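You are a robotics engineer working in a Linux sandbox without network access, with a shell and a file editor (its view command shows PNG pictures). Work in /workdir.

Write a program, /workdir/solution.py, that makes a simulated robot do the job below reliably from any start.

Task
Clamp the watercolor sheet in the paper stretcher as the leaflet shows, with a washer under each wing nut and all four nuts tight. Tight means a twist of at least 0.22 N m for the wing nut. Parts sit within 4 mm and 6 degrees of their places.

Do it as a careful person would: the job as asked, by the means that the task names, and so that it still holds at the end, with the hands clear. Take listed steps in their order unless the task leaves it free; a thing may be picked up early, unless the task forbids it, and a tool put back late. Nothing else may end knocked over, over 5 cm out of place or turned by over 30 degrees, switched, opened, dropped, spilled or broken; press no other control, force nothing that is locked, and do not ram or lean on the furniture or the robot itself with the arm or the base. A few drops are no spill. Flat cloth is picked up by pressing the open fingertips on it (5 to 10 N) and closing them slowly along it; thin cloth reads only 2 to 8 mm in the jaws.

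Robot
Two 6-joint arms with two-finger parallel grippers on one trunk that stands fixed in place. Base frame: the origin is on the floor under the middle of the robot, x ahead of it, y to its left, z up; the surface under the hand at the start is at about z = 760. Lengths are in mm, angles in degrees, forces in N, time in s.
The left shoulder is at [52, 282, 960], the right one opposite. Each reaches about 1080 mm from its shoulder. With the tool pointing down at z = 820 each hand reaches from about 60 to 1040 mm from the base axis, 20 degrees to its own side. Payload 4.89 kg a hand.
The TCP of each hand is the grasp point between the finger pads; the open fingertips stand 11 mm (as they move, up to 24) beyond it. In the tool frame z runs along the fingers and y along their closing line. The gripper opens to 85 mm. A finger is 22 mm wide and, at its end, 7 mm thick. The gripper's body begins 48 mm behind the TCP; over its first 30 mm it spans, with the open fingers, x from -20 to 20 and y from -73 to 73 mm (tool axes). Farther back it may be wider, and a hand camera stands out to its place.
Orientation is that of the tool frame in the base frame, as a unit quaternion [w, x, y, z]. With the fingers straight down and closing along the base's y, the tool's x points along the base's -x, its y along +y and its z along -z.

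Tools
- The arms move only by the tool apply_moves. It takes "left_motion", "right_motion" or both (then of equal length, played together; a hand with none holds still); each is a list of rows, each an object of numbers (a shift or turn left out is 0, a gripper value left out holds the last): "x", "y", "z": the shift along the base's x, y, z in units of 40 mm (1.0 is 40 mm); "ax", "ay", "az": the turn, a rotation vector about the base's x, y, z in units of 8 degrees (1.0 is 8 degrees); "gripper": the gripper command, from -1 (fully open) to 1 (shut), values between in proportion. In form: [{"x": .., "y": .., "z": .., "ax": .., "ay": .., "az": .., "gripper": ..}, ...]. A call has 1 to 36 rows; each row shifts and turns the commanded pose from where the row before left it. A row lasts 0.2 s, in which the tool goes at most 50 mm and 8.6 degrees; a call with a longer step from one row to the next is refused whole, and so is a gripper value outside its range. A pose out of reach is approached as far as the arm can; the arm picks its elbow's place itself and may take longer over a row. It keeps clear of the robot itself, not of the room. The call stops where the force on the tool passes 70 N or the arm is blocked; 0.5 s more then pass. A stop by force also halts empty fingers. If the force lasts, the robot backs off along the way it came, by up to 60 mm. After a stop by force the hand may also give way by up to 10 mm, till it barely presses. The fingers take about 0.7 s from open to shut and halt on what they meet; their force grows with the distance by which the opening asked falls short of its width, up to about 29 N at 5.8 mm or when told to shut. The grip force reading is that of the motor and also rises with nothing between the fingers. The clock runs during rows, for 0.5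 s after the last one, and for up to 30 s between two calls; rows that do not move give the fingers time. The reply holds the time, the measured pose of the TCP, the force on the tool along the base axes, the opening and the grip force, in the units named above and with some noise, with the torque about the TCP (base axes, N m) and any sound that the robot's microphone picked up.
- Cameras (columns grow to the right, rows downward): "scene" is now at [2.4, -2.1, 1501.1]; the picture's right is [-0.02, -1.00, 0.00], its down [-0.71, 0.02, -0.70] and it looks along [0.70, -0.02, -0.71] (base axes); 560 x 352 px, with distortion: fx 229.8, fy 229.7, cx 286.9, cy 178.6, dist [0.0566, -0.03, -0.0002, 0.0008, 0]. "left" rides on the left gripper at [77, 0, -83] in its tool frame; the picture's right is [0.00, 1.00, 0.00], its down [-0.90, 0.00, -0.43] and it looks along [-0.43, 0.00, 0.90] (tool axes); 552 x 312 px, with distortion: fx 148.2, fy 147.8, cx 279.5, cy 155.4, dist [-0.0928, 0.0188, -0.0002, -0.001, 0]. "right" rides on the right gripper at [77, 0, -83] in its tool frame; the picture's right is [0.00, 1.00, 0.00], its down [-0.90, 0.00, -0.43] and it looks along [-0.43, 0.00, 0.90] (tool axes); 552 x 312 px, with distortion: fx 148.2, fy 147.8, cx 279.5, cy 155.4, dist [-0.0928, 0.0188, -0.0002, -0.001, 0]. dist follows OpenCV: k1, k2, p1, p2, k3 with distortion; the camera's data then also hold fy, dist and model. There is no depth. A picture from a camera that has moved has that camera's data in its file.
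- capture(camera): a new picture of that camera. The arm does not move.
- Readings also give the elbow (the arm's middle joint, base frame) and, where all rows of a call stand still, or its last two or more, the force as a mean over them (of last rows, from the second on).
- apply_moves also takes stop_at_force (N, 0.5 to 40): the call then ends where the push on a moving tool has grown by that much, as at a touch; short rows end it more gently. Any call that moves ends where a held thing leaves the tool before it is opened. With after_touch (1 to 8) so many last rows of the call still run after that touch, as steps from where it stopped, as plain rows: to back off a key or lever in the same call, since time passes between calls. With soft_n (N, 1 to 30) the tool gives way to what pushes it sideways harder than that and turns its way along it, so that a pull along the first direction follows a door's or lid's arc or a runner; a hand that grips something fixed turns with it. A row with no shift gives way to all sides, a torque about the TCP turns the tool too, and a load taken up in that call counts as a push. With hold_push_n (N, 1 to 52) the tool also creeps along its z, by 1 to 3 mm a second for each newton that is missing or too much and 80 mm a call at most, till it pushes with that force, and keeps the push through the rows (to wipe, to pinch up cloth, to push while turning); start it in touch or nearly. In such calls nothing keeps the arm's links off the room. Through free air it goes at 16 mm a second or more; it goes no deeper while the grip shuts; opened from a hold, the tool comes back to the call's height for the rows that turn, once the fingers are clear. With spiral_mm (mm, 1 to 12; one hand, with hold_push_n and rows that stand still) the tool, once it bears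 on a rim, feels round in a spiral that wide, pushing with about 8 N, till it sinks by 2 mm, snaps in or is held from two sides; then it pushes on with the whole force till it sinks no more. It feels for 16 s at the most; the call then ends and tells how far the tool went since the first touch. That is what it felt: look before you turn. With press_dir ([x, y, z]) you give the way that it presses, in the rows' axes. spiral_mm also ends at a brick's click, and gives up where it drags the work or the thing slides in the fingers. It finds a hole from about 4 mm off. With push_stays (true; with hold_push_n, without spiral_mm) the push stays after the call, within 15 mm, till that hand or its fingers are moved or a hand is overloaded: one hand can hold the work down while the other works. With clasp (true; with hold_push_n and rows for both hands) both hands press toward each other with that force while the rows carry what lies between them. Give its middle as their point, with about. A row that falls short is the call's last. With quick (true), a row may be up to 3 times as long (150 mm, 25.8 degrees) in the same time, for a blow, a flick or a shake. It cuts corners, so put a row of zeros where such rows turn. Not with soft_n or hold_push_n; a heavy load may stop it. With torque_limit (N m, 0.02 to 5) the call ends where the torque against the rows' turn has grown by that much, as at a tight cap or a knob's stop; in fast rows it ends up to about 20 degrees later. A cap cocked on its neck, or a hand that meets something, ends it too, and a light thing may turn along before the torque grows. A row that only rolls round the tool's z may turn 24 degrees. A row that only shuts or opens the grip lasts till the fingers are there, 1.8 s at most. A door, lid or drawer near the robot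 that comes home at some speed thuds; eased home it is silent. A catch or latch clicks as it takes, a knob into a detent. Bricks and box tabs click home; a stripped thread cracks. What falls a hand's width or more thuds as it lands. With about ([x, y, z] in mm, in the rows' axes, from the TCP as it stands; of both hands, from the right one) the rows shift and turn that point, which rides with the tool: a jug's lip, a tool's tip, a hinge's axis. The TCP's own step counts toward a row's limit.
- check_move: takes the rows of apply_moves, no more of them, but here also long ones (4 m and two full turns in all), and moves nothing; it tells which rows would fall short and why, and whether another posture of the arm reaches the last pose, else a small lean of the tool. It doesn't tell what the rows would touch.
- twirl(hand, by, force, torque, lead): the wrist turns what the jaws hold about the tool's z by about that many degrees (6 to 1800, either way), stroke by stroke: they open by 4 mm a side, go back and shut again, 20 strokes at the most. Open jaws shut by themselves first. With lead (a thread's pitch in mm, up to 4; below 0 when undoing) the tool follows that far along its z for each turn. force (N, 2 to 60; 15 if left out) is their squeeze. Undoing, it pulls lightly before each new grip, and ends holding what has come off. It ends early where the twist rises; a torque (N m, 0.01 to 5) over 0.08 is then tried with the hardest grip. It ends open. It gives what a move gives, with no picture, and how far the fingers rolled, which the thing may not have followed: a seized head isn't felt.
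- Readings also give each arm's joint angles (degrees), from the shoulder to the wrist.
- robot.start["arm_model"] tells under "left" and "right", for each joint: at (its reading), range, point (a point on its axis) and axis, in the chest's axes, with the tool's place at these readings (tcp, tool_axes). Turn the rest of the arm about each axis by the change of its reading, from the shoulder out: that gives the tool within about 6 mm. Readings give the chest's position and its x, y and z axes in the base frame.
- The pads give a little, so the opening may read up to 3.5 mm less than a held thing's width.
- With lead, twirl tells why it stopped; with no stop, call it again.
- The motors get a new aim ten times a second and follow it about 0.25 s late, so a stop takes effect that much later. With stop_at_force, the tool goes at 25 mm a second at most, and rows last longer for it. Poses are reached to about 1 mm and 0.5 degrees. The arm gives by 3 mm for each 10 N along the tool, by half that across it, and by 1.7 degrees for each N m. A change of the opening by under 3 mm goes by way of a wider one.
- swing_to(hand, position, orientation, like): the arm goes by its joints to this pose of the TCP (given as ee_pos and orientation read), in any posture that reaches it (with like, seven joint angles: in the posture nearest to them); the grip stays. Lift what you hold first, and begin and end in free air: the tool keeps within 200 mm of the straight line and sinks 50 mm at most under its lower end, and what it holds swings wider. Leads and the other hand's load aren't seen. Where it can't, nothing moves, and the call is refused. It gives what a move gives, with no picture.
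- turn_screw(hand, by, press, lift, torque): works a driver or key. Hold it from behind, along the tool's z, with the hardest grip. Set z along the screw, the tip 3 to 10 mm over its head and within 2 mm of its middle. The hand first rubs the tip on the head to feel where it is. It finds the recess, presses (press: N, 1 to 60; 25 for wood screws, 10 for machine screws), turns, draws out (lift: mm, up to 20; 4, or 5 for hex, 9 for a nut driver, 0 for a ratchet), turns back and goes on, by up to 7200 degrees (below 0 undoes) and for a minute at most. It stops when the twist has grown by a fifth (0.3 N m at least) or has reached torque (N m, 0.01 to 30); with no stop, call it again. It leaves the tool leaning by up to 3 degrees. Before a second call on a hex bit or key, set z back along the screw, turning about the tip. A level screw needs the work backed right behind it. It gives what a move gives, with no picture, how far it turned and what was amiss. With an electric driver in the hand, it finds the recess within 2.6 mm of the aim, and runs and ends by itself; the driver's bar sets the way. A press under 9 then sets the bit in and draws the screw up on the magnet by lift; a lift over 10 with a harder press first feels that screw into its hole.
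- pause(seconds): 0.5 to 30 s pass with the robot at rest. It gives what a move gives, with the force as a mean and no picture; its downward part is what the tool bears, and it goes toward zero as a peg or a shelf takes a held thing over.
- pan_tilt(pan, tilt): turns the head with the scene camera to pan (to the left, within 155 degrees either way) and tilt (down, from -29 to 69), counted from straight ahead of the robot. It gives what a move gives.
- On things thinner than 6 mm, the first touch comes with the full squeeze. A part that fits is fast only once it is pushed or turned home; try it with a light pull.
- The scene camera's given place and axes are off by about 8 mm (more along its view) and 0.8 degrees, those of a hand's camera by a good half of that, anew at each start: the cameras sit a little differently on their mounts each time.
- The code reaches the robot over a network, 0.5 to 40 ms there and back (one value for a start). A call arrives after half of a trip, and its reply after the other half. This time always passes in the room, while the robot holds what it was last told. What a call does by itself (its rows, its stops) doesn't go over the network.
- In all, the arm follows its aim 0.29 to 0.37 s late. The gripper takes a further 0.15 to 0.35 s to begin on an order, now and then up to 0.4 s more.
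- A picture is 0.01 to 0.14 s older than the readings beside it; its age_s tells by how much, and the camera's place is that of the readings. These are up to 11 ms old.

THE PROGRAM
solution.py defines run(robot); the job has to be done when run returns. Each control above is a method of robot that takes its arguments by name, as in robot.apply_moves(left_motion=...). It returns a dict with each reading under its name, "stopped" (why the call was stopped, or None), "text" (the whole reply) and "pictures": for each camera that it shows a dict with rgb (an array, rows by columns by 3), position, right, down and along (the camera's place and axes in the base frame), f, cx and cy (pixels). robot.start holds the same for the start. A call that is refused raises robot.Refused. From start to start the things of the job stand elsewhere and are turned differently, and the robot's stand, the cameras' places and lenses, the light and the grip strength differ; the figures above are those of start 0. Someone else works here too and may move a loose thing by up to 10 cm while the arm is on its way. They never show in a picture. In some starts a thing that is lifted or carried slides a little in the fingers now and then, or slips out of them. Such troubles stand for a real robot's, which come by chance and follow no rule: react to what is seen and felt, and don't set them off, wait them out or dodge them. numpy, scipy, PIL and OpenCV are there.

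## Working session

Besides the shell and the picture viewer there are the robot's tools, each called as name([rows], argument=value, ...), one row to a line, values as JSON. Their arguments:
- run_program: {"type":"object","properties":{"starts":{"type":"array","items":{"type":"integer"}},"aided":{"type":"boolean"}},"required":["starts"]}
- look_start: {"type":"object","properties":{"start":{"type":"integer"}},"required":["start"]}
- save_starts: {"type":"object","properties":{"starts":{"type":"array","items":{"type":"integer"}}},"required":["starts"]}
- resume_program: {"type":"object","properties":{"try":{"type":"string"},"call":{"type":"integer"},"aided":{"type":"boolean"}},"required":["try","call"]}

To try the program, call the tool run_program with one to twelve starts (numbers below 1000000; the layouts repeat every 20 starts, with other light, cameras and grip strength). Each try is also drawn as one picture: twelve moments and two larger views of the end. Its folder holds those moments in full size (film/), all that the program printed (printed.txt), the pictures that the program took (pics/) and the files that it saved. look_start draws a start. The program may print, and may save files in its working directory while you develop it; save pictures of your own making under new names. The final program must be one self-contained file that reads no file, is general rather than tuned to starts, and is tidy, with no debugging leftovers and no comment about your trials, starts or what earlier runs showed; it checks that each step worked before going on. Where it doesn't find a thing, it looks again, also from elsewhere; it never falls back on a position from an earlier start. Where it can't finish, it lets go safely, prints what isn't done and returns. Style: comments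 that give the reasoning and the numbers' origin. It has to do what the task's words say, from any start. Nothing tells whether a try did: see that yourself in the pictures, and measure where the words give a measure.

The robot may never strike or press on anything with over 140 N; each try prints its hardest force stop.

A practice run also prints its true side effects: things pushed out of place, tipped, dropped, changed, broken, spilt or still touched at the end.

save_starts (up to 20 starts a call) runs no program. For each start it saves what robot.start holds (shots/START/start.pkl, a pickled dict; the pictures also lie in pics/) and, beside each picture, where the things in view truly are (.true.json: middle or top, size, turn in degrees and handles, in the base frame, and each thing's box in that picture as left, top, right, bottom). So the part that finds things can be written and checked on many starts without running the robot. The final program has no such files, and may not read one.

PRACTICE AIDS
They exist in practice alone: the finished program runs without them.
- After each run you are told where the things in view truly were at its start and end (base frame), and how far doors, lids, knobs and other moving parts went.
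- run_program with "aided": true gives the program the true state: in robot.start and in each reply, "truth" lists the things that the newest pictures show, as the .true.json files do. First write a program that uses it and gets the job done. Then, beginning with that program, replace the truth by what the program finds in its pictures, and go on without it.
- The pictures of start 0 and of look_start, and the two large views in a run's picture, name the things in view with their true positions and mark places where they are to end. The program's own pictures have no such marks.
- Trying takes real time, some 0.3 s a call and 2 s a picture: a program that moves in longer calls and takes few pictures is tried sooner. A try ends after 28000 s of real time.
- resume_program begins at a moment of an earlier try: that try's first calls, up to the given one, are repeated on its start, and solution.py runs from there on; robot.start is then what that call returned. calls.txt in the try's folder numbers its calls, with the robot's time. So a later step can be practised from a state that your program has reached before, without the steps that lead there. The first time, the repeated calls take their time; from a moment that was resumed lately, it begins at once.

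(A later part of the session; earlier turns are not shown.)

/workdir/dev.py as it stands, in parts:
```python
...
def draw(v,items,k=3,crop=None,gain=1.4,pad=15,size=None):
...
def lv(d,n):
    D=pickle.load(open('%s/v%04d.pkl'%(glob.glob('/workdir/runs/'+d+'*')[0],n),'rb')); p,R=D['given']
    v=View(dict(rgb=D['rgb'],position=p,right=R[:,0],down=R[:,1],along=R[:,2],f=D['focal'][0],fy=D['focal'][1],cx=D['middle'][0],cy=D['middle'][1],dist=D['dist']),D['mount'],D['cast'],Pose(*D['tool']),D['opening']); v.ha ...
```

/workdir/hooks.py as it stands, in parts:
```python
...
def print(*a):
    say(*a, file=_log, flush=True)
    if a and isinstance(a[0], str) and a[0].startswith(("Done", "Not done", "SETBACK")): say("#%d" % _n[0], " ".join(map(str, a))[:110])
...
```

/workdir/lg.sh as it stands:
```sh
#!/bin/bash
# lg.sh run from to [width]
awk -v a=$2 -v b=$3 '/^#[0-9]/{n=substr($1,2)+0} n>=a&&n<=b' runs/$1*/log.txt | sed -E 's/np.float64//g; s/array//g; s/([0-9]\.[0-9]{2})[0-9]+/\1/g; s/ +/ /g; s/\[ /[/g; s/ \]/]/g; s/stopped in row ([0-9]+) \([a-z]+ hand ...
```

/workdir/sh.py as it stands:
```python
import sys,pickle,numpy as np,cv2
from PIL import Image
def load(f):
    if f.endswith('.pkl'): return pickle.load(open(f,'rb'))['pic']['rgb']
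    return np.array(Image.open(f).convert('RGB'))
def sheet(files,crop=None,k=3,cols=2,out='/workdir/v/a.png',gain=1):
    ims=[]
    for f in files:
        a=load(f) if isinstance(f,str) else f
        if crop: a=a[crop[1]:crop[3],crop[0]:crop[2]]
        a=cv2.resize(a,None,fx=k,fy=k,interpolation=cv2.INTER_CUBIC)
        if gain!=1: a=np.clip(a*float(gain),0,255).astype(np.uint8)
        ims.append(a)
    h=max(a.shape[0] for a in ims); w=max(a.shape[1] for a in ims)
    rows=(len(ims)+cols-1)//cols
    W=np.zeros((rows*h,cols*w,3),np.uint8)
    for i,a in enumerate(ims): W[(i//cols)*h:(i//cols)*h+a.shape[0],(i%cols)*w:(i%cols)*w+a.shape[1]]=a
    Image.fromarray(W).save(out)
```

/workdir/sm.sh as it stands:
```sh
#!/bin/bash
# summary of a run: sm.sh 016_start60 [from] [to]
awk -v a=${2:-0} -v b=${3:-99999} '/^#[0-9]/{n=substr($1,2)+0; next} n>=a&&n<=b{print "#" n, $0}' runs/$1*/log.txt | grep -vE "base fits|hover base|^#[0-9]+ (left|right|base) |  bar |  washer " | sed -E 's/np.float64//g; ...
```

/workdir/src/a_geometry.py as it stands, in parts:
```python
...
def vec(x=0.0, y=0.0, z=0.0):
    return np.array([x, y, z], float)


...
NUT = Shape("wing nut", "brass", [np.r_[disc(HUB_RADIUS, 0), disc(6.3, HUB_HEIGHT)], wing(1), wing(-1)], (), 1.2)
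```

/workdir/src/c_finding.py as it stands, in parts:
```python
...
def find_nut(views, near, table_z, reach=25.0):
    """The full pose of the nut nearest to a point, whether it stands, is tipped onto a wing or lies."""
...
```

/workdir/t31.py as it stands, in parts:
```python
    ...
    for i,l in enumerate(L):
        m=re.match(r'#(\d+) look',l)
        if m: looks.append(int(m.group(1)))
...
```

run_program(starts=[120,127,129,130,131,134,138,139,136,137,126,133])

```text
start 120: the program ran to its end; ended at 580 s after 441 calls; force stops 0; side effects: none; picture: runs/020_start120/film.png
truly, at the start (base frame, mm): paper stretcher middle [709.0, 85.0, 784.0], turned -100.0 degrees; watercolor sheet middle [770.0, 394.0, 785.0], turned -92.0 degrees; short lap bar middle [638.0, -145.0, 783.0], turned -90.0 degrees; long lap bar middle [758.0, -185.0, 783.0], turned -90.0 degrees; short lap bar middle [695.0, -145.0, 783.0], turned -90.0 degrees; long lap bar middle [815.0, -185.0, 783.0], turned -90.0 degrees; nylon washer middle [652.0, 487.0, 777.0], turned -92.0 degrees; nylon washer middle [650.0, 427.0, 777.0], turned -92.0 degrees; nylon washer middle [648.0, 367.0, 777.0], turned -92.0 degrees; nylon washer middle [646.0, 307.0, 777.0], turned -92.0 degrees; wing nut middle [587.0, -340.0, 770.0], turned 68.0 degrees; wing nut middle [679.0, -411.0, 770.0], turned 56.0 degrees; wing nut middle [779.0, -335.0, 778.0], turned -70.0 degrees; stretcher bar board middle [728.0, -200.0, 768.0], turned -90.0 degrees; paper rest board middle [734.0, 395.0, 772.0], turned -92.0 degrees; watercolour set lid middle [984.0, -275.0, 779.0], turned to -0.0 degrees (shut 0.0, open 184.0)
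truly, at the end (base frame, mm): paper stretcher middle [708.0, 85.0, 784.0], turned -101.0 degrees; watercolor sheet middle [708.0, 85.0, 781.0], turned -101.0 degrees; short lap bar middle [725.0, 176.0, 788.0], turned -11.0 degrees; long lap bar middle [648.0, 97.0, 788.0], turned -101.0 degrees; short lap bar middle [690.0, -6.0, 788.0], turned -11.0 degrees; long lap bar middle [768.0, 73.0, 788.0], turned -101.0 degrees; nylon washer middle [786.0, 164.0, 798.0], turned 23.0 degrees; nylon washer middle [751.0, -17.0, 798.0], turned -92.0 degrees; wing nut middle [782.0, -396.0, 770.0], turned -62.0 degrees; wing nut middle [587.0, -340.0, 770.0], turned 68.0 degrees; wing nut middle [679.0, -411.0, 770.0], turned 56.0 degrees; wing nut middle [779.0, -335.0, 778.0], turned -70.0 degrees; stretcher bar board middle [728.0, -200.0, 768.0], turned -90.0 degrees; paper rest board middle [734.0, 395.0, 772.0], turned -92.0 degrees; empty half pan middle [945.0, -385.0, 767.0], turned -108.0 degrees; white paint tube middle [943.0, -465.0, 764.0], turned -85.0 degrees
truly, parts that move: watercolour set lid turns from 0 (shut) to 184 (open) degrees: -0 at the start, -0 to -0 on the way, -0 at the end
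#99 SETBACK forced drop of short bar at 0.99 [691.2  -8.9 869.4]
#102 SETBACK slipped
#212 SETBACK forced drop of washer at 0.27 [649.6 276.  869.1]
#215 SETBACK slipped
#307 SETBACK forced drop of washer at 0.23 [682.2 413.9 866.5]
#310 SETBACK slipped
#438 Not done: a washer and what follows (no loose washer was found).

start 127: the program ran to its end; ended at 494 s after 387 calls; force stops 0; side effects: none; picture: runs/020_start127/film.png
truly, at the start (base frame, mm): paper stretcher middle [605.0, -100.0, 784.0], turned -90.0 degrees; watercolor sheet middle [623.0, 195.0, 785.0], turned -91.0 degrees; short lap bar middle [487.0, -274.0, 778.0], turned -88.0 degrees; long lap bar middle [608.0, -385.0, 783.0], turned -90.0 degrees; short lap bar middle [545.0, -345.0, 783.0], turned -90.0 degrees; long lap bar middle [665.0, -385.0, 783.0], turned -90.0 degrees; nylon washer middle [503.0, 287.0, 777.0], turned -91.0 degrees; nylon washer middle [502.0, 227.0, 777.0], turned -91.0 degrees; nylon washer middle [501.0, 167.0, 777.0], turned -91.0 degrees; nylon washer middle [500.0, 107.0, 777.0], turned -91.0 degrees; wing nut middle [533.0, -447.0, 778.0], turned 14.0 degrees; wing nut middle [488.0, -649.0, 770.0], turned 26.0 degrees; wing nut middle [598.0, -535.0, 778.0], turned 171.0 degrees; wing nut middle [461.0, -575.0, 770.0], turned -23.0 degrees; stretcher bar board middle [578.0, -400.0, 768.0], turned -90.0 degrees; paper rest board middle [586.0, 195.0, 772.0], turned -91.0 degrees
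truly, at the end (base frame, mm): paper stretcher middle [606.0, -101.0, 784.0], turned -90.0 degrees; watercolor sheet middle [605.0, -102.0, 781.0], turned -90.0 degrees; short lap bar middle [605.0, -193.0, 788.0], turned 0.0 degrees; long lap bar middle [667.0, -101.0, 788.0], turned -90.0 degrees; short lap bar middle [607.0, -8.0, 788.0], turned 180.0 degrees; long lap bar middle [544.0, -101.0, 788.0], turned -90.0 degrees; nylon washer middle [668.0, -9.0, 798.0], turned -88.0 degrees; nylon washer middle [667.0, -193.0, 798.0], turned -85.0 degrees; nylon washer middle [500.0, 100.0, 777.0], turned 148.0 degrees; wing nut middle [533.0, -447.0, 778.0], turned 14.0 degrees; wing nut middle [488.0, -649.0, 770.0], turned 26.0 degrees; wing nut middle [598.0, -535.0, 778.0], turned 171.0 degrees; wing nut middle [461.0, -575.0, 770.0], turned -23.0 degrees; stretcher bar board middle [578.0, -400.0, 768.0], turned -90.0 degrees; paper rest board middle [586.0, 196.0, 772.0], turned -91.0 degrees; empty half pan middle [795.0, -585.0, 767.0], turned -108.0 degrees
truly, parts that move: watercolour set lid turns from 0 (shut) to 184 (open) degrees: -0 at the start, -0 to -0 on the way, -0 at the end
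#122 SETBACK forced drop of long bar at 0.26 [ 592.8 -311.5  868.2]
#125 SETBACK slipped
#216 SETBACK forced drop of washer at 0.12 [504.4  93.4 867. ]
#219 SETBACK slipped
#384 Not done: a washer and what follows (no loose washer was found).

start 129: the program ran to its end; ended at 512 s after 358 calls; force stops 0; side effects: none; picture: runs/020_start129/film.png
truly, at the start (base frame, mm): paper stretcher middle [631.0, -26.0, 784.0], turned -89.0 degrees; watercolor sheet middle [664.0, 250.0, 785.0], turned -90.0 degrees; short lap bar middle [506.0, -273.0, 777.0], turned -72.0 degrees; long lap bar middle [658.0, -335.0, 783.0], turned -90.0 degrees; short lap bar middle [677.0, -198.0, 771.0], turned 1.0 degrees; long lap bar middle [734.0, -436.0, 775.0], turned -110.0 degrees; nylon washer middle [543.0, 340.0, 777.0], turned -90.0 degrees; nylon washer middle [543.0, 280.0, 777.0], turned -90.0 degrees; nylon washer middle [543.0, 220.0, 777.0], turned -90.0 degrees; nylon washer middle [543.0, 160.0, 777.0], turned -90.0 degrees; wing nut middle [658.0, -529.0, 770.0], turned -73.0 degrees; wing nut middle [487.0, -447.0, 770.0], turned 44.0 degrees; wing nut middle [548.0, -466.0, 778.0], turned -83.0 degrees; wing nut middle [607.0, -555.0, 770.0], turned -115.0 degrees; paper rest board middle [628.0, 250.0, 772.0], turned -90.0 degrees; stretcher bar board middle [628.0, -350.0, 768.0], turned -90.0 degrees
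truly, at the end (base frame, mm): paper stretcher middle [639.0, -27.0, 784.0], turned -86.0 degrees; watercolor sheet middle [639.0, -27.0, 781.0], turned -86.0 degrees; short lap bar middle [632.0, 65.0, 788.0], turned 5.0 degrees; long lap bar middle [577.0, -31.0, 788.0], turned -86.0 degrees; short lap bar middle [645.0, -119.0, 788.0], turned 4.0 degrees; long lap bar middle [738.0, -157.0, 780.0], turned -106.0 degrees; nylon washer middle [543.0, 340.0, 777.0], turned -90.0 degrees; nylon washer middle [543.0, 280.0, 777.0], turned -90.0 degrees; nylon washer middle [543.0, 220.0, 777.0], turned -90.0 degrees; nylon washer middle [543.0, 160.0, 777.0], turned -90.0 degrees; wing nut middle [658.0, -529.0, 770.0], turned -73.0 degrees; wing nut middle [487.0, -447.0, 770.0], turned 44.0 degrees; wing nut middle [548.0, -466.0, 778.0], turned -83.0 degrees; wing nut middle [607.0, -555.0, 770.0], turned -115.0 degrees; stretcher bar board middle [628.0, -350.0, 768.0], turned -90.0 degrees; paper rest board middle [628.0, 250.0, 772.0], turned -90.0 degrees
truly, parts that move: watercolour set lid turns from 0 (shut) to 184 (open) degrees: -0 at the start, -0 to -0 on the way, -0 at the end
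#153 SETBACK forced drop of long bar at 0.7 [ 708.4 -144.9  869.1]
#156 SETBACK slipped
#190 SETBACK the long bar has been moved
#206 SETBACK the fingers do not get down beside the long bar
#300 SETBACK the long bar does not go down its stud
#357 Not done: a long bar and what follows (no loose long bar was found).

start 130: the program ran to its end; ended at 561 s after 429 calls; force stops 0; side effects: none; picture: runs/020_start130/film.png
truly, at the start (base frame, mm): paper stretcher middle [612.0, 62.0, 784.0], turned -179.0 degrees; watercolor sheet middle [674.0, 395.0, 785.0], turned -90.0 degrees; short lap bar middle [532.0, -140.0, 783.0], turned -87.0 degrees; long lap bar middle [647.0, -205.0, 781.0], turned 87.0 degrees; short lap bar middle [589.0, -137.0, 783.0], turned -87.0 degrees; long lap bar middle [711.0, -172.0, 783.0], turned -87.0 degrees; nylon washer middle [554.0, 486.0, 777.0], turned -90.0 degrees; nylon washer middle [553.0, 426.0, 777.0], turned -90.0 degrees; nylon washer middle [553.0, 366.0, 777.0], turned -90.0 degrees; nylon washer middle [553.0, 306.0, 777.0], turned -90.0 degrees; wing nut middle [549.0, -386.0, 770.0], turned 35.0 degrees; wing nut middle [524.0, -310.0, 778.0], turned -133.0 degrees; wing nut middle [708.0, -324.0, 778.0], turned -69.0 degrees; wing nut middle [601.0, -396.0, 770.0], turned -38.0 degrees; stretcher bar board middle [625.0, -191.0, 768.0], turned -87.0 degrees; paper rest board middle [638.0, 395.0, 772.0], turned -90.0 degrees
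truly, at the end (base frame, mm): paper stretcher middle [613.0, 62.0, 784.0], turned -178.0 degrees; watercolor sheet middle [613.0, 62.0, 781.0], turned -178.0 degrees; short lap bar middle [520.0, 60.0, 788.0], turned -88.0 degrees; long lap bar middle [614.0, 0.0, 788.0], turned 2.0 degrees; short lap bar middle [705.0, 65.0, 788.0], turned -88.0 degrees; long lap bar middle [611.0, 123.0, 788.0], turned 2.0 degrees; nylon washer middle [707.0, 3.0, 798.0], turned -158.0 degrees; nylon washer middle [628.0, 221.0, 762.0], turned -76.0 degrees; nylon washer middle [523.0, -2.0, 798.0], turned -169.0 degrees; nylon washer middle [703.0, 126.0, 798.0], turned -87.0 degrees; wing nut middle [549.0, -386.0, 770.0], turned 35.0 degrees; wing nut middle [524.0, -310.0, 778.0], turned -133.0 degrees; wing nut middle [708.0, -324.0, 778.0], turned -69.0 degrees; wing nut middle [601.0, -396.0, 770.0], turned -38.0 degrees; stretcher bar board middle [625.0, -191.0, 768.0], turned -87.0 degrees; empty half pan middle [845.0, -385.0, 767.0], turned -108.0 degrees
truly, parts that move: watercolour set lid turns from 0 (shut) to 184 (open) degrees: -0 at the start, -0 to -0 on the way, -0 at the end
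#119 SETBACK forced drop of long bar at 0.55 [656.4 -11.3 869.7]
#122 SETBACK slipped
#228 SETBACK forced drop of washer at 0.13 [551.1 317.5 867.2]
#231 SETBACK slipped
#286 SETBACK forced drop of washer at 0.49 [629.  220.3 866.1]
#289 SETBACK slipped
#426 Not done: a washer and what follows (no loose washer was found).

start 131: the program ran to its end; ended at 512 s after 415 calls; force stops 0; side effects: none; picture: runs/020_start131/film.png
truly, at the start (base frame, mm): paper stretcher middle [634.0, -26.0, 784.0], turned -90.0 degrees; watercolor sheet middle [664.0, 250.0, 785.0], turned -90.0 degrees; short lap bar middle [538.0, -295.0, 783.0], turned -90.0 degrees; long lap bar middle [658.0, -335.0, 783.0], turned -90.0 degrees; short lap bar middle [595.0, -295.0, 783.0], turned -90.0 degrees; long lap bar middle [735.0, -417.0, 780.0], turned -102.0 degrees; nylon washer middle [543.0, 340.0, 777.0], turned -90.0 degrees; nylon washer middle [543.0, 280.0, 777.0], turned -90.0 degrees; nylon washer middle [543.0, 220.0, 777.0], turned -90.0 degrees; nylon washer middle [543.0, 160.0, 777.0], turned -90.0 degrees; wing nut middle [726.0, -248.0, 778.0], turned -5.0 degrees; wing nut middle [600.0, -533.0, 770.0], turned 166.0 degrees; wing nut middle [621.0, -481.0, 778.0], turned 29.0 degrees; wing nut middle [662.0, -197.0, 770.0], turned -168.0 degrees; stretcher bar board middle [628.0, -350.0, 768.0], turned -90.0 degrees; paper rest board middle [628.0, 250.0, 772.0], turned -90.0 degrees
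truly, at the end (base frame, mm): paper stretcher middle [633.0, -26.0, 784.0], turned -90.0 degrees; watercolor sheet middle [633.0, -24.0, 781.0], turned -90.0 degrees; short lap bar middle [633.0, -118.0, 788.0], turned -180.0 degrees; long lap bar middle [571.0, -25.0, 788.0], turned -90.0 degrees; short lap bar middle [633.0, 67.0, 788.0], turned 0.0 degrees; long lap bar middle [695.0, -24.0, 788.0], turned -90.0 degrees; nylon washer middle [694.0, 67.0, 798.0], turned -90.0 degrees; nylon washer middle [695.0, -117.0, 798.0], turned -158.0 degrees; nylon washer middle [599.0, -80.0, 790.0], turned -180.0 degrees; nylon washer middle [571.0, 66.0, 798.0], turned -87.0 degrees; wing nut middle [726.0, -248.0, 778.0], turned -5.0 degrees; wing nut middle [600.0, -533.0, 770.0], turned 166.0 degrees; wing nut middle [621.0, -481.0, 778.0], turned 29.0 degrees; wing nut middle [662.0, -197.0, 770.0], turned -168.0 degrees; stretcher bar board middle [628.0, -350.0, 768.0], turned -90.0 degrees; paper rest board middle [627.0, 251.0, 772.0], turned -90.0 degrees
truly, parts that move: watercolour set lid turns from 0 (shut) to 184 (open) degrees: -0 at the start, -0 to -0 on the way, -0 at the end
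#102 SETBACK forced drop of short bar at 0.65 [ 602.6 -175.9  869.1]
#105 SETBACK slipped
#245 SETBACK forced drop of washer at 0.87 [676.3 -73.9 866.9]
#248 SETBACK slipped
#412 Not done: a washer and what follows (no loose washer was found).

start 134: the program ran to its end; ended at 202 s after 136 calls; force stops 0; side effects: none; picture: runs/020_start134/film.png
truly, at the start (base frame, mm): paper stretcher middle [750.0, 79.0, 784.0], turned -90.0 degrees; watercolor sheet middle [764.0, 400.0, 785.0], turned -92.0 degrees; short lap bar middle [598.0, -62.0, 771.0], turned 90.0 degrees; long lap bar middle [758.0, -185.0, 783.0], turned -90.0 degrees; short lap bar middle [681.0, -409.0, 767.0], turned -5.0 degrees; long lap bar middle [815.0, -185.0, 783.0], turned -90.0 degrees; nylon washer middle [646.0, 493.0, 777.0], turned -92.0 degrees; nylon washer middle [644.0, 433.0, 777.0], turned -92.0 degrees; nylon washer middle [642.0, 373.0, 777.0], turned -92.0 degrees; nylon washer middle [641.0, 313.0, 777.0], turned -92.0 degrees; wing nut middle [681.0, -231.0, 778.0], turned 135.0 degrees; wing nut middle [677.0, -324.0, 778.0], turned 123.0 degrees; wing nut middle [627.0, -367.0, 767.0], turned 6.0 degrees; wing nut middle [764.0, -319.0, 778.0], turned 7.0 degrees; stretcher bar board middle [728.0, -200.0, 768.0], turned -90.0 degrees; paper rest board middle [728.0, 401.0, 772.0], turned -92.0 degrees
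truly, at the end (base frame, mm): paper stretcher middle [750.0, 80.0, 784.0], turned -90.0 degrees; watercolor sheet middle [750.0, 79.0, 781.0], turned -90.0 degrees; short lap bar middle [600.0, -65.0, 773.0], turned 90.0 degrees; long lap bar middle [758.0, -185.0, 783.0], turned -90.0 degrees; short lap bar middle [749.0, 173.0, 788.0], turned 0.0 degrees; long lap bar middle [815.0, -185.0, 783.0], turned -90.0 degrees; nylon washer middle [646.0, 493.0, 777.0], turned -92.0 degrees; nylon washer middle [644.0, 433.0, 777.0], turned -92.0 degrees; nylon washer middle [642.0, 373.0, 777.0], turned -92.0 degrees; nylon washer middle [641.0, 313.0, 777.0], turned -92.0 degrees; wing nut middle [681.0, -231.0, 778.0], turned 135.0 degrees; wing nut middle [677.0, -324.0, 778.0], turned 123.0 degrees; wing nut middle [627.0, -367.0, 767.0], turned 6.0 degrees; wing nut middle [764.0, -319.0, 778.0], turned 7.0 degrees; stretcher bar board middle [728.0, -200.0, 768.0], turned -90.0 degrees; paper rest board middle [728.0, 401.0, 772.0], turned -92.0 degrees
#73 SETBACK forced drop of short bar at 0.0 [592.3 -63.7 867.2]
#76 SETBACK slipped
#135 Not done: a short bar and what follows (no loose short bar was found).

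start 138: the program ran to its end; ended at 595 s after 447 calls; force stops 0; side effects: stretcher washer0 on the floor; picture: runs/020_start138/film.png
truly, at the start (base frame, mm): paper stretcher middle [726.0, -8.0, 784.0], turned -101.0 degrees; watercolor sheet middle [765.0, 301.0, 785.0], turned -91.0 degrees; short lap bar middle [754.0, -458.0, 771.0], turned 7.0 degrees; long lap bar middle [758.0, -285.0, 783.0], turned -90.0 degrees; short lap bar middle [657.0, -238.0, 779.0], turned 158.0 degrees; long lap bar middle [815.0, -285.0, 783.0], turned -90.0 degrees; nylon washer middle [646.0, 393.0, 777.0], turned -91.0 degrees; nylon washer middle [645.0, 333.0, 777.0], turned -91.0 degrees; nylon washer middle [644.0, 273.0, 777.0], turned -91.0 degrees; nylon washer middle [643.0, 213.0, 777.0], turned -91.0 degrees; wing nut middle [639.0, -524.0, 770.0], turned -64.0 degrees; wing nut middle [583.0, -354.0, 770.0], turned 68.0 degrees; wing nut middle [646.0, -333.0, 778.0], turned 105.0 degrees; wing nut middle [647.0, -436.0, 778.0], turned -114.0 degrees; paper rest board middle [729.0, 301.0, 772.0], turned -91.0 degrees; stretcher bar board middle [728.0, -300.0, 768.0], turned -90.0 degrees
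truly, at the end (base frame, mm): paper stretcher middle [723.0, -12.0, 784.0], turned -102.0 degrees; watercolor sheet middle [723.0, -13.0, 781.0], turned -102.0 degrees; short lap bar middle [743.0, 78.0, 788.0], turned -11.0 degrees; long lap bar middle [663.0, 1.0, 788.0], turned -102.0 degrees; short lap bar middle [704.0, -102.0, 788.0], turned 168.0 degrees; long lap bar middle [783.0, -25.0, 788.0], turned -102.0 degrees; nylon washer middle [801.0, 65.0, 798.0], turned -91.0 degrees; nylon washer middle [764.0, -115.0, 798.0], turned -26.0 degrees; wing nut middle [639.0, -524.0, 770.0], turned -64.0 degrees; wing nut middle [583.0, -354.0, 770.0], turned 68.0 degrees; wing nut middle [646.0, -333.0, 778.0], turned 105.0 degrees; wing nut middle [647.0, -436.0, 778.0], turned -114.0 degrees; stretcher bar board middle [728.0, -300.0, 768.0], turned -90.0 degrees; paper rest board middle [729.0, 301.0, 772.0], turned -91.0 degrees; empty half pan middle [945.0, -485.0, 767.0], turned -108.0 degrees; white paint tube middle [943.0, -565.0, 764.0], turned -85.0 degrees
truly, parts that move: watercolour set lid turns from 0 (shut) to 184 (open) degrees: -0 at the start, -0 to -0 on the way, -0 at the end
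#88 SETBACK forced drop of short bar at 0.55 [ 681.3 -167.4  867.2]
#91 SETBACK slipped
#188 SETBACK the long bar is not in its place
#235 SETBACK forced drop of washer at 0.2 [668.  195.9 867.5]
#238 SETBACK slipped
#258 SETBACK the fingers do not get down beside the washer
#340 SETBACK forced drop of washer at 0.81 [645.    1.5 867.5]
#343 SETBACK slipped
#444 Not done: a washer and what follows (no loose washer was found).

start 139: the program ran to its end; ended at 1051 s after 729 calls; force stops 0; side effects: none; picture: runs/020_start139/film.png
truly, at the start (base frame, mm): paper stretcher middle [653.0, -57.0, 784.0], turned -90.0 degrees; watercolor sheet middle [666.0, 257.0, 785.0], turned -91.0 degrees; short lap bar middle [540.0, -348.0, 783.0], turned 85.0 degrees; long lap bar middle [658.0, -335.0, 783.0], turned -90.0 degrees; short lap bar middle [595.0, -295.0, 783.0], turned -90.0 degrees; long lap bar middle [741.0, -438.0, 779.0], turned 106.0 degrees; nylon washer middle [547.0, 348.0, 777.0], turned -91.0 degrees; nylon washer middle [546.0, 288.0, 777.0], turned -91.0 degrees; nylon washer middle [545.0, 228.0, 777.0], turned -91.0 degrees; nylon washer middle [544.0, 168.0, 777.0], turned -91.0 degrees; wing nut middle [488.0, -247.0, 770.0], turned 43.0 degrees; wing nut middle [622.0, -574.0, 770.0], turned -52.0 degrees; wing nut middle [503.0, -95.0, 770.0], turned -8.0 degrees; wing nut middle [538.0, -473.0, 778.0], turned -6.0 degrees; stretcher bar board middle [628.0, -350.0, 768.0], turned -90.0 degrees; paper rest board middle [630.0, 257.0, 772.0], turned -91.0 degrees
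truly, at the end (base frame, mm): paper stretcher middle [649.0, -54.0, 784.0], turned -89.0 degrees; watercolor sheet middle [649.0, -53.0, 781.0], turned -89.0 degrees; short lap bar middle [650.0, -146.0, 788.0], turned 1.0 degrees; long lap bar middle [587.0, -55.0, 789.0], turned -90.0 degrees; short lap bar middle [648.0, 38.0, 788.0], turned -179.0 degrees; long lap bar middle [710.0, -52.0, 789.0], turned 91.0 degrees; nylon washer middle [589.0, -146.0, 799.0], turned -90.0 degrees; nylon washer middle [708.0, 38.0, 799.0], turned -27.0 degrees; nylon washer middle [711.0, -145.0, 797.0], turned -158.0 degrees; nylon washer middle [587.0, 38.0, 797.0], turned -90.0 degrees; wing nut middle [488.0, -247.0, 770.0], turned 43.0 degrees; wing nut middle [711.0, -145.0, 810.0], turned 45.0 degrees; wing nut middle [662.0, 12.0, 791.0], turned -9.0 degrees; wing nut middle [587.0, 37.0, 810.0], turned 57.0 degrees; stretcher bar board middle [628.0, -350.0, 768.0], turned -90.0 degrees; paper rest board middle [630.0, 256.0, 772.0], turned -91.0 degrees
truly, parts that move: watercolour set lid turns from 0 (shut) to 184 (open) degrees: -0 at the start, -0 to -0 on the way, -0 at the end
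#93 SETBACK forced drop of short bar at 0.0 [ 541.3 -347.2  828.7]
#96 SETBACK slipped
#236 SETBACK forced drop of washer at 0.21 [580.9 147.4 869.3]
#239 SETBACK slipped
#291 SETBACK forced drop of washer at 0.29 [592.9 218.2 870.9]
#294 SETBACK slipped
#318 SETBACK the fingers do not get down beside the washer
#559 SETBACK forced drop of wing nut at 0.77 [661.4  12.8 868.8]
#562 SETBACK slipped
#591 SETBACK the fingers do not get down beside the wing nut
#618 SETBACK the fingers do not get down beside the wing nut
#646 SETBACK the fingers do not get down beside the wing nut
#675 SETBACK the fingers do not get down beside the wing nut
#700 SETBACK the right hand was stopped: stopped in row 3 (right hand): the force on the tool changed by as much as
#726 SETBACK the fingers do not get down beside the wing nut
#728 Not done: a wing nut and what follows (the fingers do not get down beside the wing nut).

start 136: the program ran to its end; ended at 1391 s after 867 calls; force stops 0; side effects: none; picture: runs/020_start136/film.png
truly, at the start (base frame, mm): paper stretcher middle [688.0, 12.0, 784.0], turned -87.0 degrees; watercolor sheet middle [714.0, 300.0, 785.0], turned -90.0 degrees; short lap bar middle [551.0, -218.0, 772.0], turned 90.0 degrees; long lap bar middle [708.0, -285.0, 783.0], turned -90.0 degrees; short lap bar middle [640.0, -308.0, 783.0], turned 98.0 degrees; long lap bar middle [765.0, -285.0, 783.0], turned -90.0 degrees; nylon washer middle [593.0, 390.0, 777.0], turned -90.0 degrees; nylon washer middle [593.0, 330.0, 777.0], turned -90.0 degrees; nylon washer middle [593.0, 270.0, 777.0], turned -90.0 degrees; nylon washer middle [593.0, 210.0, 777.0], turned -90.0 degrees; wing nut middle [540.0, -382.0, 767.0], turned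 -80.0 degrees; wing nut middle [702.0, -457.0, 770.0], turned -64.0 degrees; wing nut middle [567.0, -428.0, 778.0], turned 16.0 degrees; wing nut middle [647.0, -496.0, 770.0], turned -167.0 degrees; stretcher bar board middle [678.0, -300.0, 768.0], turned -90.0 degrees; paper rest board middle [678.0, 300.0, 772.0], turned -90.0 degrees
truly, at the end (base frame, mm): paper stretcher middle [693.0, 12.0, 784.0], turned -89.0 degrees; watercolor sheet middle [692.0, 13.0, 781.0], turned -89.0 degrees; short lap bar middle [694.0, -81.0, 788.0], turned -179.0 degrees; long lap bar middle [632.0, 10.0, 788.0], turned -89.0 degrees; short lap bar middle [692.0, 104.0, 788.0], turned -179.0 degrees; long lap bar middle [754.0, 13.0, 788.0], turned -89.0 degrees; nylon washer middle [634.0, -82.0, 798.0], turned -91.0 degrees; nylon washer middle [752.0, 104.0, 798.0], turned 86.0 degrees; nylon washer middle [755.0, -78.0, 798.0], turned 25.0 degrees; nylon washer middle [630.0, 103.0, 798.0], turned -92.0 degrees; wing nut middle [755.0, -79.0, 810.0], turned -132.0 degrees; wing nut middle [752.0, 105.0, 810.0], turned 90.0 degrees; wing nut middle [630.0, 103.0, 810.0], turned 67.0 degrees; wing nut middle [633.0, -81.0, 810.0], turned -100.0 degrees; stretcher bar board middle [678.0, -300.0, 768.0], turned -90.0 degrees; paper rest board middle [678.0, 300.0, 772.0], turned -90.0 degrees
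truly, parts that move: watercolour set lid turns from 0 (shut) to 184 (open) degrees: -0 at the start, -0 to -0 on the way, -0 at the end
#158 SETBACK forced drop of long bar at 0.61 [ 683.2 -110.   868.3]
#161 SETBACK slipped
#274 SETBACK forced drop of washer at 0.28 [636.8 175.3 867.4]
#277 SETBACK slipped
#327 SETBACK forced drop of washer at 0.37 [649.  246.2 870. ]
#330 SETBACK slipped
#354 SETBACK the fingers do not get down beside the washer
#377 SETBACK the fingers do not get down beside the washer
#461 SETBACK forced drop of wing nut at 0.75 [610.4 -34.7 870.2]
#464 SETBACK slipped
#865 Done: the sheet is clamped and all four wing nuts are tight.

start 137: the program ran to its end; ended at 521 s after 394 calls; force stops 0; side effects: none; picture: runs/020_start137/film.png
truly, at the start (base frame, mm): paper stretcher middle [698.0, 51.0, 784.0], turned -89.0 degrees; watercolor sheet middle [714.0, 350.0, 785.0], turned -90.0 degrees; short lap bar middle [549.0, -160.0, 772.0], turned -92.0 degrees; long lap bar middle [708.0, -235.0, 783.0], turned -90.0 degrees; short lap bar middle [645.0, -195.0, 783.0], turned -90.0 degrees; long lap bar middle [765.0, -235.0, 783.0], turned -90.0 degrees; nylon washer middle [593.0, 440.0, 777.0], turned -90.0 degrees; nylon washer middle [593.0, 380.0, 777.0], turned -90.0 degrees; nylon washer middle [593.0, 320.0, 777.0], turned -90.0 degrees; nylon washer middle [593.0, 260.0, 777.0], turned -90.0 degrees; wing nut middle [654.0, -465.0, 770.0], turned -93.0 degrees; wing nut middle [708.0, -461.0, 770.0], turned -26.0 degrees; wing nut middle [688.0, -370.0, 778.0], turned -20.0 degrees; wing nut middle [532.0, -297.0, 767.0], turned -85.0 degrees; paper rest board middle [678.0, 350.0, 772.0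], turned -90.0 degrees; stretcher bar board middle [678.0, -250.0, 768.0], turned -90.0 degrees
truly, at the end (base frame, mm): paper stretcher middle [698.0, 50.0, 784.0], turned -89.0 degrees; watercolor sheet middle [698.0, 49.0, 781.0], turned -89.0 degrees; short lap bar middle [698.0, -43.0, 788.0], turned -179.0 degrees; long lap bar middle [636.0, 50.0, 788.0], turned -89.0 degrees; short lap bar middle [697.0, 143.0, 788.0], turned 1.0 degrees; long lap bar middle [760.0, 52.0, 788.0], turned -89.0 degrees; nylon washer middle [757.0, 143.0, 798.0], turned -152.0 degrees; nylon washer middle [760.0, 205.0, 767.0], turned 166.0 degrees; nylon washer middle [760.0, -41.0, 798.0], turned 17.0 degrees; wing nut middle [654.0, -465.0, 770.0], turned -93.0 degrees; wing nut middle [708.0, -461.0, 770.0], turned -26.0 degrees; wing nut middle [688.0, -370.0, 778.0], turned -20.0 degrees; wing nut middle [532.0, -297.0, 767.0], turned -85.0 degrees; stretcher bar board middle [678.0, -250.0, 768.0], turned -90.0 degrees; paper rest board middle [678.0, 350.0, 772.0], turned -90.0 degrees; empty half pan middle [895.0, -435.0, 767.0], turned -108.0 degrees
truly, parts that move: watercolour set lid turns from 0 (shut) to 184 (open) degrees: -0 at the start, -0 to -0 on the way, -0 at the end
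#138 SETBACK forced drop of long bar at 0.0 [ 765.  -234.3  828.5]
#141 SETBACK slipped
#221 SETBACK forced drop of washer at 0.17 [621.1 258.3 868.4]
#224 SETBACK slipped
#273 SETBACK forced drop of washer at 0.95 [750.3 152.6 869.5]
#276 SETBACK slipped
#391 Not done: a washer and what follows (no loose washer was found).

start 126: the program ran to its end; ended at 494 s after 390 calls; force stops 0; side effects: none; picture: runs/020_start126/film.png
truly, at the start (base frame, mm): paper stretcher middle [687.0, 59.0, 784.0], turned -78.0 degrees; watercolor sheet middle [764.0, 350.0, 785.0], turned -90.0 degrees; short lap bar middle [638.0, -195.0, 783.0], turned -90.0 degrees; long lap bar middle [758.0, -235.0, 783.0], turned -90.0 degrees; short lap bar middle [695.0, -195.0, 783.0], turned -90.0 degrees; long lap bar middle [815.0, -235.0, 783.0], turned -90.0 degrees; nylon washer middle [643.0, 440.0, 777.0], turned -90.0 degrees; nylon washer middle [643.0, 380.0, 777.0], turned -90.0 degrees; nylon washer middle [643.0, 320.0, 777.0], turned -90.0 degrees; nylon washer middle [643.0, 260.0, 777.0], turned -90.0 degrees; wing nut middle [592.0, -179.0, 770.0], turned -155.0 degrees; wing nut middle [608.0, -412.0, 770.0], turned -5.0 degrees; wing nut middle [626.0, -457.0, 770.0], turned 149.0 degrees; wing nut middle [724.0, -490.0, 770.0], turned -40.0 degrees; stretcher bar board middle [728.0, -250.0, 768.0], turned -90.0 degrees; paper rest board middle [728.0, 350.0, 772.0], turned -90.0 degrees
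truly, at the end (base frame, mm): paper stretcher middle [691.0, 58.0, 784.0], turned -79.0 degrees; watercolor sheet middle [690.0, 58.0, 781.0], turned -79.0 degrees; short lap bar middle [709.0, -33.0, 788.0], turned -169.0 degrees; long lap bar middle [630.0, 46.0, 788.0], turned -79.0 degrees; short lap bar middle [672.0, 148.0, 788.0], turned -169.0 degrees; long lap bar middle [751.0, 70.0, 788.0], turned -79.0 degrees; nylon washer middle [643.0, 440.0, 777.0], turned -90.0 degrees; nylon washer middle [643.0, 380.0, 777.0], turned -90.0 degrees; nylon washer middle [717.0, 126.0, 784.0], turned 86.0 degrees; nylon washer middle [614.0, 137.0, 798.0], turned -89.0 degrees; wing nut middle [592.0, -179.0, 770.0], turned -155.0 degrees; wing nut middle [608.0, -412.0, 770.0], turned -5.0 degrees; wing nut middle [626.0, -457.0, 770.0], turned 149.0 degrees; wing nut middle [724.0, -490.0, 770.0], turned -40.0 degrees; stretcher bar board middle [728.0, -250.0, 768.0], turned -90.0 degrees; paper rest board middle [728.0, 350.0, 772.0], turned -90.0 degrees
truly, parts that move: watercolour set lid turns from 0 (shut) to 184 (open) degrees: -0 at the start, -0 to -0 on the way, -0 at the end
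#59 SETBACK the short bar has slipped out of the fingers
#168 SETBACK forced drop of long bar at 0.0 [ 813.2 -236.6  828.9]
#171 SETBACK slipped
#288 SETBACK forced drop of washer at 0.59 [718.3 118.7 867.7]
#291 SETBACK slipped
#309 SETBACK the fingers do not get down beside the washer
#324 SETBACK the fingers do not get down beside the washer
#340 SETBACK the fingers do not get down beside the washer
#355 SETBACK the fingers do not get down beside the washer
#371 SETBACK the fingers do not get down beside the washer
#387 SETBACK the fingers do not get down beside the washer
#389 Not done: a washer and what follows (the fingers do not get down beside the washer).

start 133: the program ran to its end; ended at 750 s after 559 calls; force stops 0; side effects: none; picture: runs/020_start133/film.png
truly, at the start (base frame, mm): paper stretcher middle [745.0, 13.0, 784.0], turned -86.0 degrees; watercolor sheet middle [767.0, 300.0, 785.0], turned -92.0 degrees; short lap bar middle [598.0, -40.0, 767.0], turned -92.0 degrees; long lap bar middle [758.0, -285.0, 783.0], turned -90.0 degrees; short lap bar middle [669.0, -214.0, 783.0], turned -49.0 degrees; long lap bar middle [815.0, -285.0, 783.0], turned -90.0 degrees; nylon washer middle [649.0, 394.0, 777.0], turned -92.0 degrees; nylon washer middle [647.0, 334.0, 777.0], turned -92.0 degrees; nylon washer middle [645.0, 274.0, 777.0], turned -92.0 degrees; nylon washer middle [643.0, 214.0, 777.0], turned -92.0 degrees; wing nut middle [615.0, -334.0, 778.0], turned 167.0 degrees; wing nut middle [637.0, -503.0, 770.0], turned -140.0 degrees; wing nut middle [745.0, -485.0, 770.0], turned 101.0 degrees; wing nut middle [631.0, -452.0, 772.0], turned 130.0 degrees; paper rest board middle [731.0, 301.0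, 772.0], turned -92.0 degrees; stretcher bar board middle [728.0, -300.0, 768.0], turned -90.0 degrees
truly, at the end (base frame, mm): paper stretcher middle [744.0, 12.0, 784.0], turned -85.0 degrees; watercolor sheet middle [743.0, 12.0, 781.0], turned -85.0 degrees; short lap bar middle [753.0, -80.0, 788.0], turned -175.0 degrees; long lap bar middle [683.0, 7.0, 788.0], turned -85.0 degrees; short lap bar middle [736.0, 105.0, 788.0], turned 5.0 degrees; long lap bar middle [805.0, 17.0, 788.0], turned -85.0 degrees; nylon washer middle [692.0, -85.0, 798.0], turned -92.0 degrees; nylon washer middle [796.0, 109.0, 798.0], turned 73.0 degrees; nylon washer middle [813.0, -74.0, 798.0], turned -92.0 degrees; nylon washer middle [675.0, 99.0, 798.0], turned -158.0 degrees; wing nut middle [615.0, -334.0, 778.0], turned 167.0 degrees; wing nut middle [637.0, -503.0, 770.0], turned -140.0 degrees; wing nut middle [745.0, -485.0, 770.0], turned 101.0 degrees; wing nut middle [631.0, -452.0, 772.0], turned 130.0 degrees; stretcher bar board middle [728.0, -300.0, 768.0], turned -90.0 degrees; paper rest board middle [731.0, 301.0, 772.0], turned -92.0 degrees
truly, parts that move: watercolour set lid turns from 0 (shut) to 184 (open) degrees: -0 at the start, -0 to -0 on the way, -0 at the end
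#163 SETBACK forced drop of long bar at 0.28 [ 815.5 -200.2  867.1]
#166 SETBACK slipped
#226 SETBACK forced drop of washer at 0.35 [652.9 172.8 869.1]
#229 SETBACK slipped
#308 SETBACK forced drop of washer at 0.14 [666.6 302.7 869.4]
#311 SETBACK slipped
#332 SETBACK the fingers do not get down beside the washer
#351 SETBACK the fingers do not get down beside the washer
#430 SETBACK the wing nut has been moved
#451 SETBACK the wing nut has been moved
#472 SETBACK the wing nut has been moved
#493 SETBACK the wing nut has been moved
#514 SETBACK the wing nut has been moved
#535 SETBACK the wing nut has been moved
#556 SETBACK the wing nut has been moved
#558 Not done: a wing nut and what follows (the wing nut has been moved).
```

```bash
cd /workdir; ./sm.sh 020_start133 410 475 130 | grep -v "nut on"; ./lg.sh 020_start133 426 430 120; cat > t26.py <<'E'
from dev import *
ims=[]
for d,ns,g in (('020_start133',(422,424,427,430),(631,-452,771)),):
    import re
    L=open('runs/'+d+'/log.txt').read().split('\n')
    looks=[int(m.group(1)) for l in L for m in [re.match(r'#(\d+) look',l)] if m]
    for n in (430,451):
        i=looks.index(n); V=[lv(d,k) for k in looks[i-3:i+1]]
        nut=find_nut(V[:3],vec(*g),760); print(nut.p,nut.quality,nut.R[:,2],nut.R[:,0])
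        for v in V: ims.append(draw(v,[(NUT,nut)],k=6,size=360,gain=1.3))
sheet(ims,k=1,cols=4)
E
python3 t26.py
```

```text
#410 DEPTH washer 6.01 off [0.15 -1.22]
#412 SEATED 0.89 [-1.1 0. 4.8]
#416 CHECK washer 1.0 [-0.67 -0.47 0.] True
#416 == a wing nut
#425 nut (([635.38, -504.54, 759.42]), 0.61, 13.83)
#425 locate wing nut [639.68 -501.77 771.] -> (([637.99, -501.89, 760.]), 41.0, 0.0)
#430 take wing nut [-2.9 -3.36 -0.07] 0.51
#430 SETBACK the wing nut has been moved
#448 nut (([635.43, -504.71, 759.55]), 0.61, 12.91)
#448 locate wing nut [637.99 -501.89 760.] -> (([637.91, -502.04, 760.]), 41.0, 0.0)
#451 take wing nut [-2.79 -3.04 -0.08] 0.63
#451 SETBACK the wing nut has been moved
#469 nut (([635.69, -504.48, 759.21]), 0.6, 11.82)
#469 locate wing nut [637.91 -502.04 760.] -> (([638. , -502.06, 760.]), 41.2, 0.0)
#472 take wing nut [-2.98 -2.94 -0.07] 0.5
#472 SETBACK the wing nut has been moved
#426 t567 r n1 [697. -503. 867.1] yaw -0.0 lean 0.3 F [-0.7 0. 0.2] T [-0.01 0.01 0.01] w 20.1 
#427 t570 r n12 [779.6 17.2 938.4] yaw 5.2 lean 0.0 F [0.1 0.3 0.5] T [-0.01 0.01 0.01] w 20.1 
#428 look right
 base fits [(([744.78, 13.57]), 95.39, (0.74)), (([744.78, 13.56]), 95.4, (0.74))]
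#429 t574 r n14 [638.5 -503.9 824.5] yaw 40.7 lean 0.2 F [0.1 -0.6 -0.4] T [0.01 0.01 -0.01] w 17.8 
#430 look right
take wing nut [-2.9 -3.36 -0.07] 0.51
SETBACK the wing nut has been moved
[ 633.36 -445.3   761.58] 0.6416134519496535 [-0.14 -0.4   0.91] [-0.63  0.74  0.23]
[ 633.88 -445.63  762.36] 0.6478245412495032 [-0.18 -0.39  0.9 ] [-0.63  0.75  0.2 ]
```

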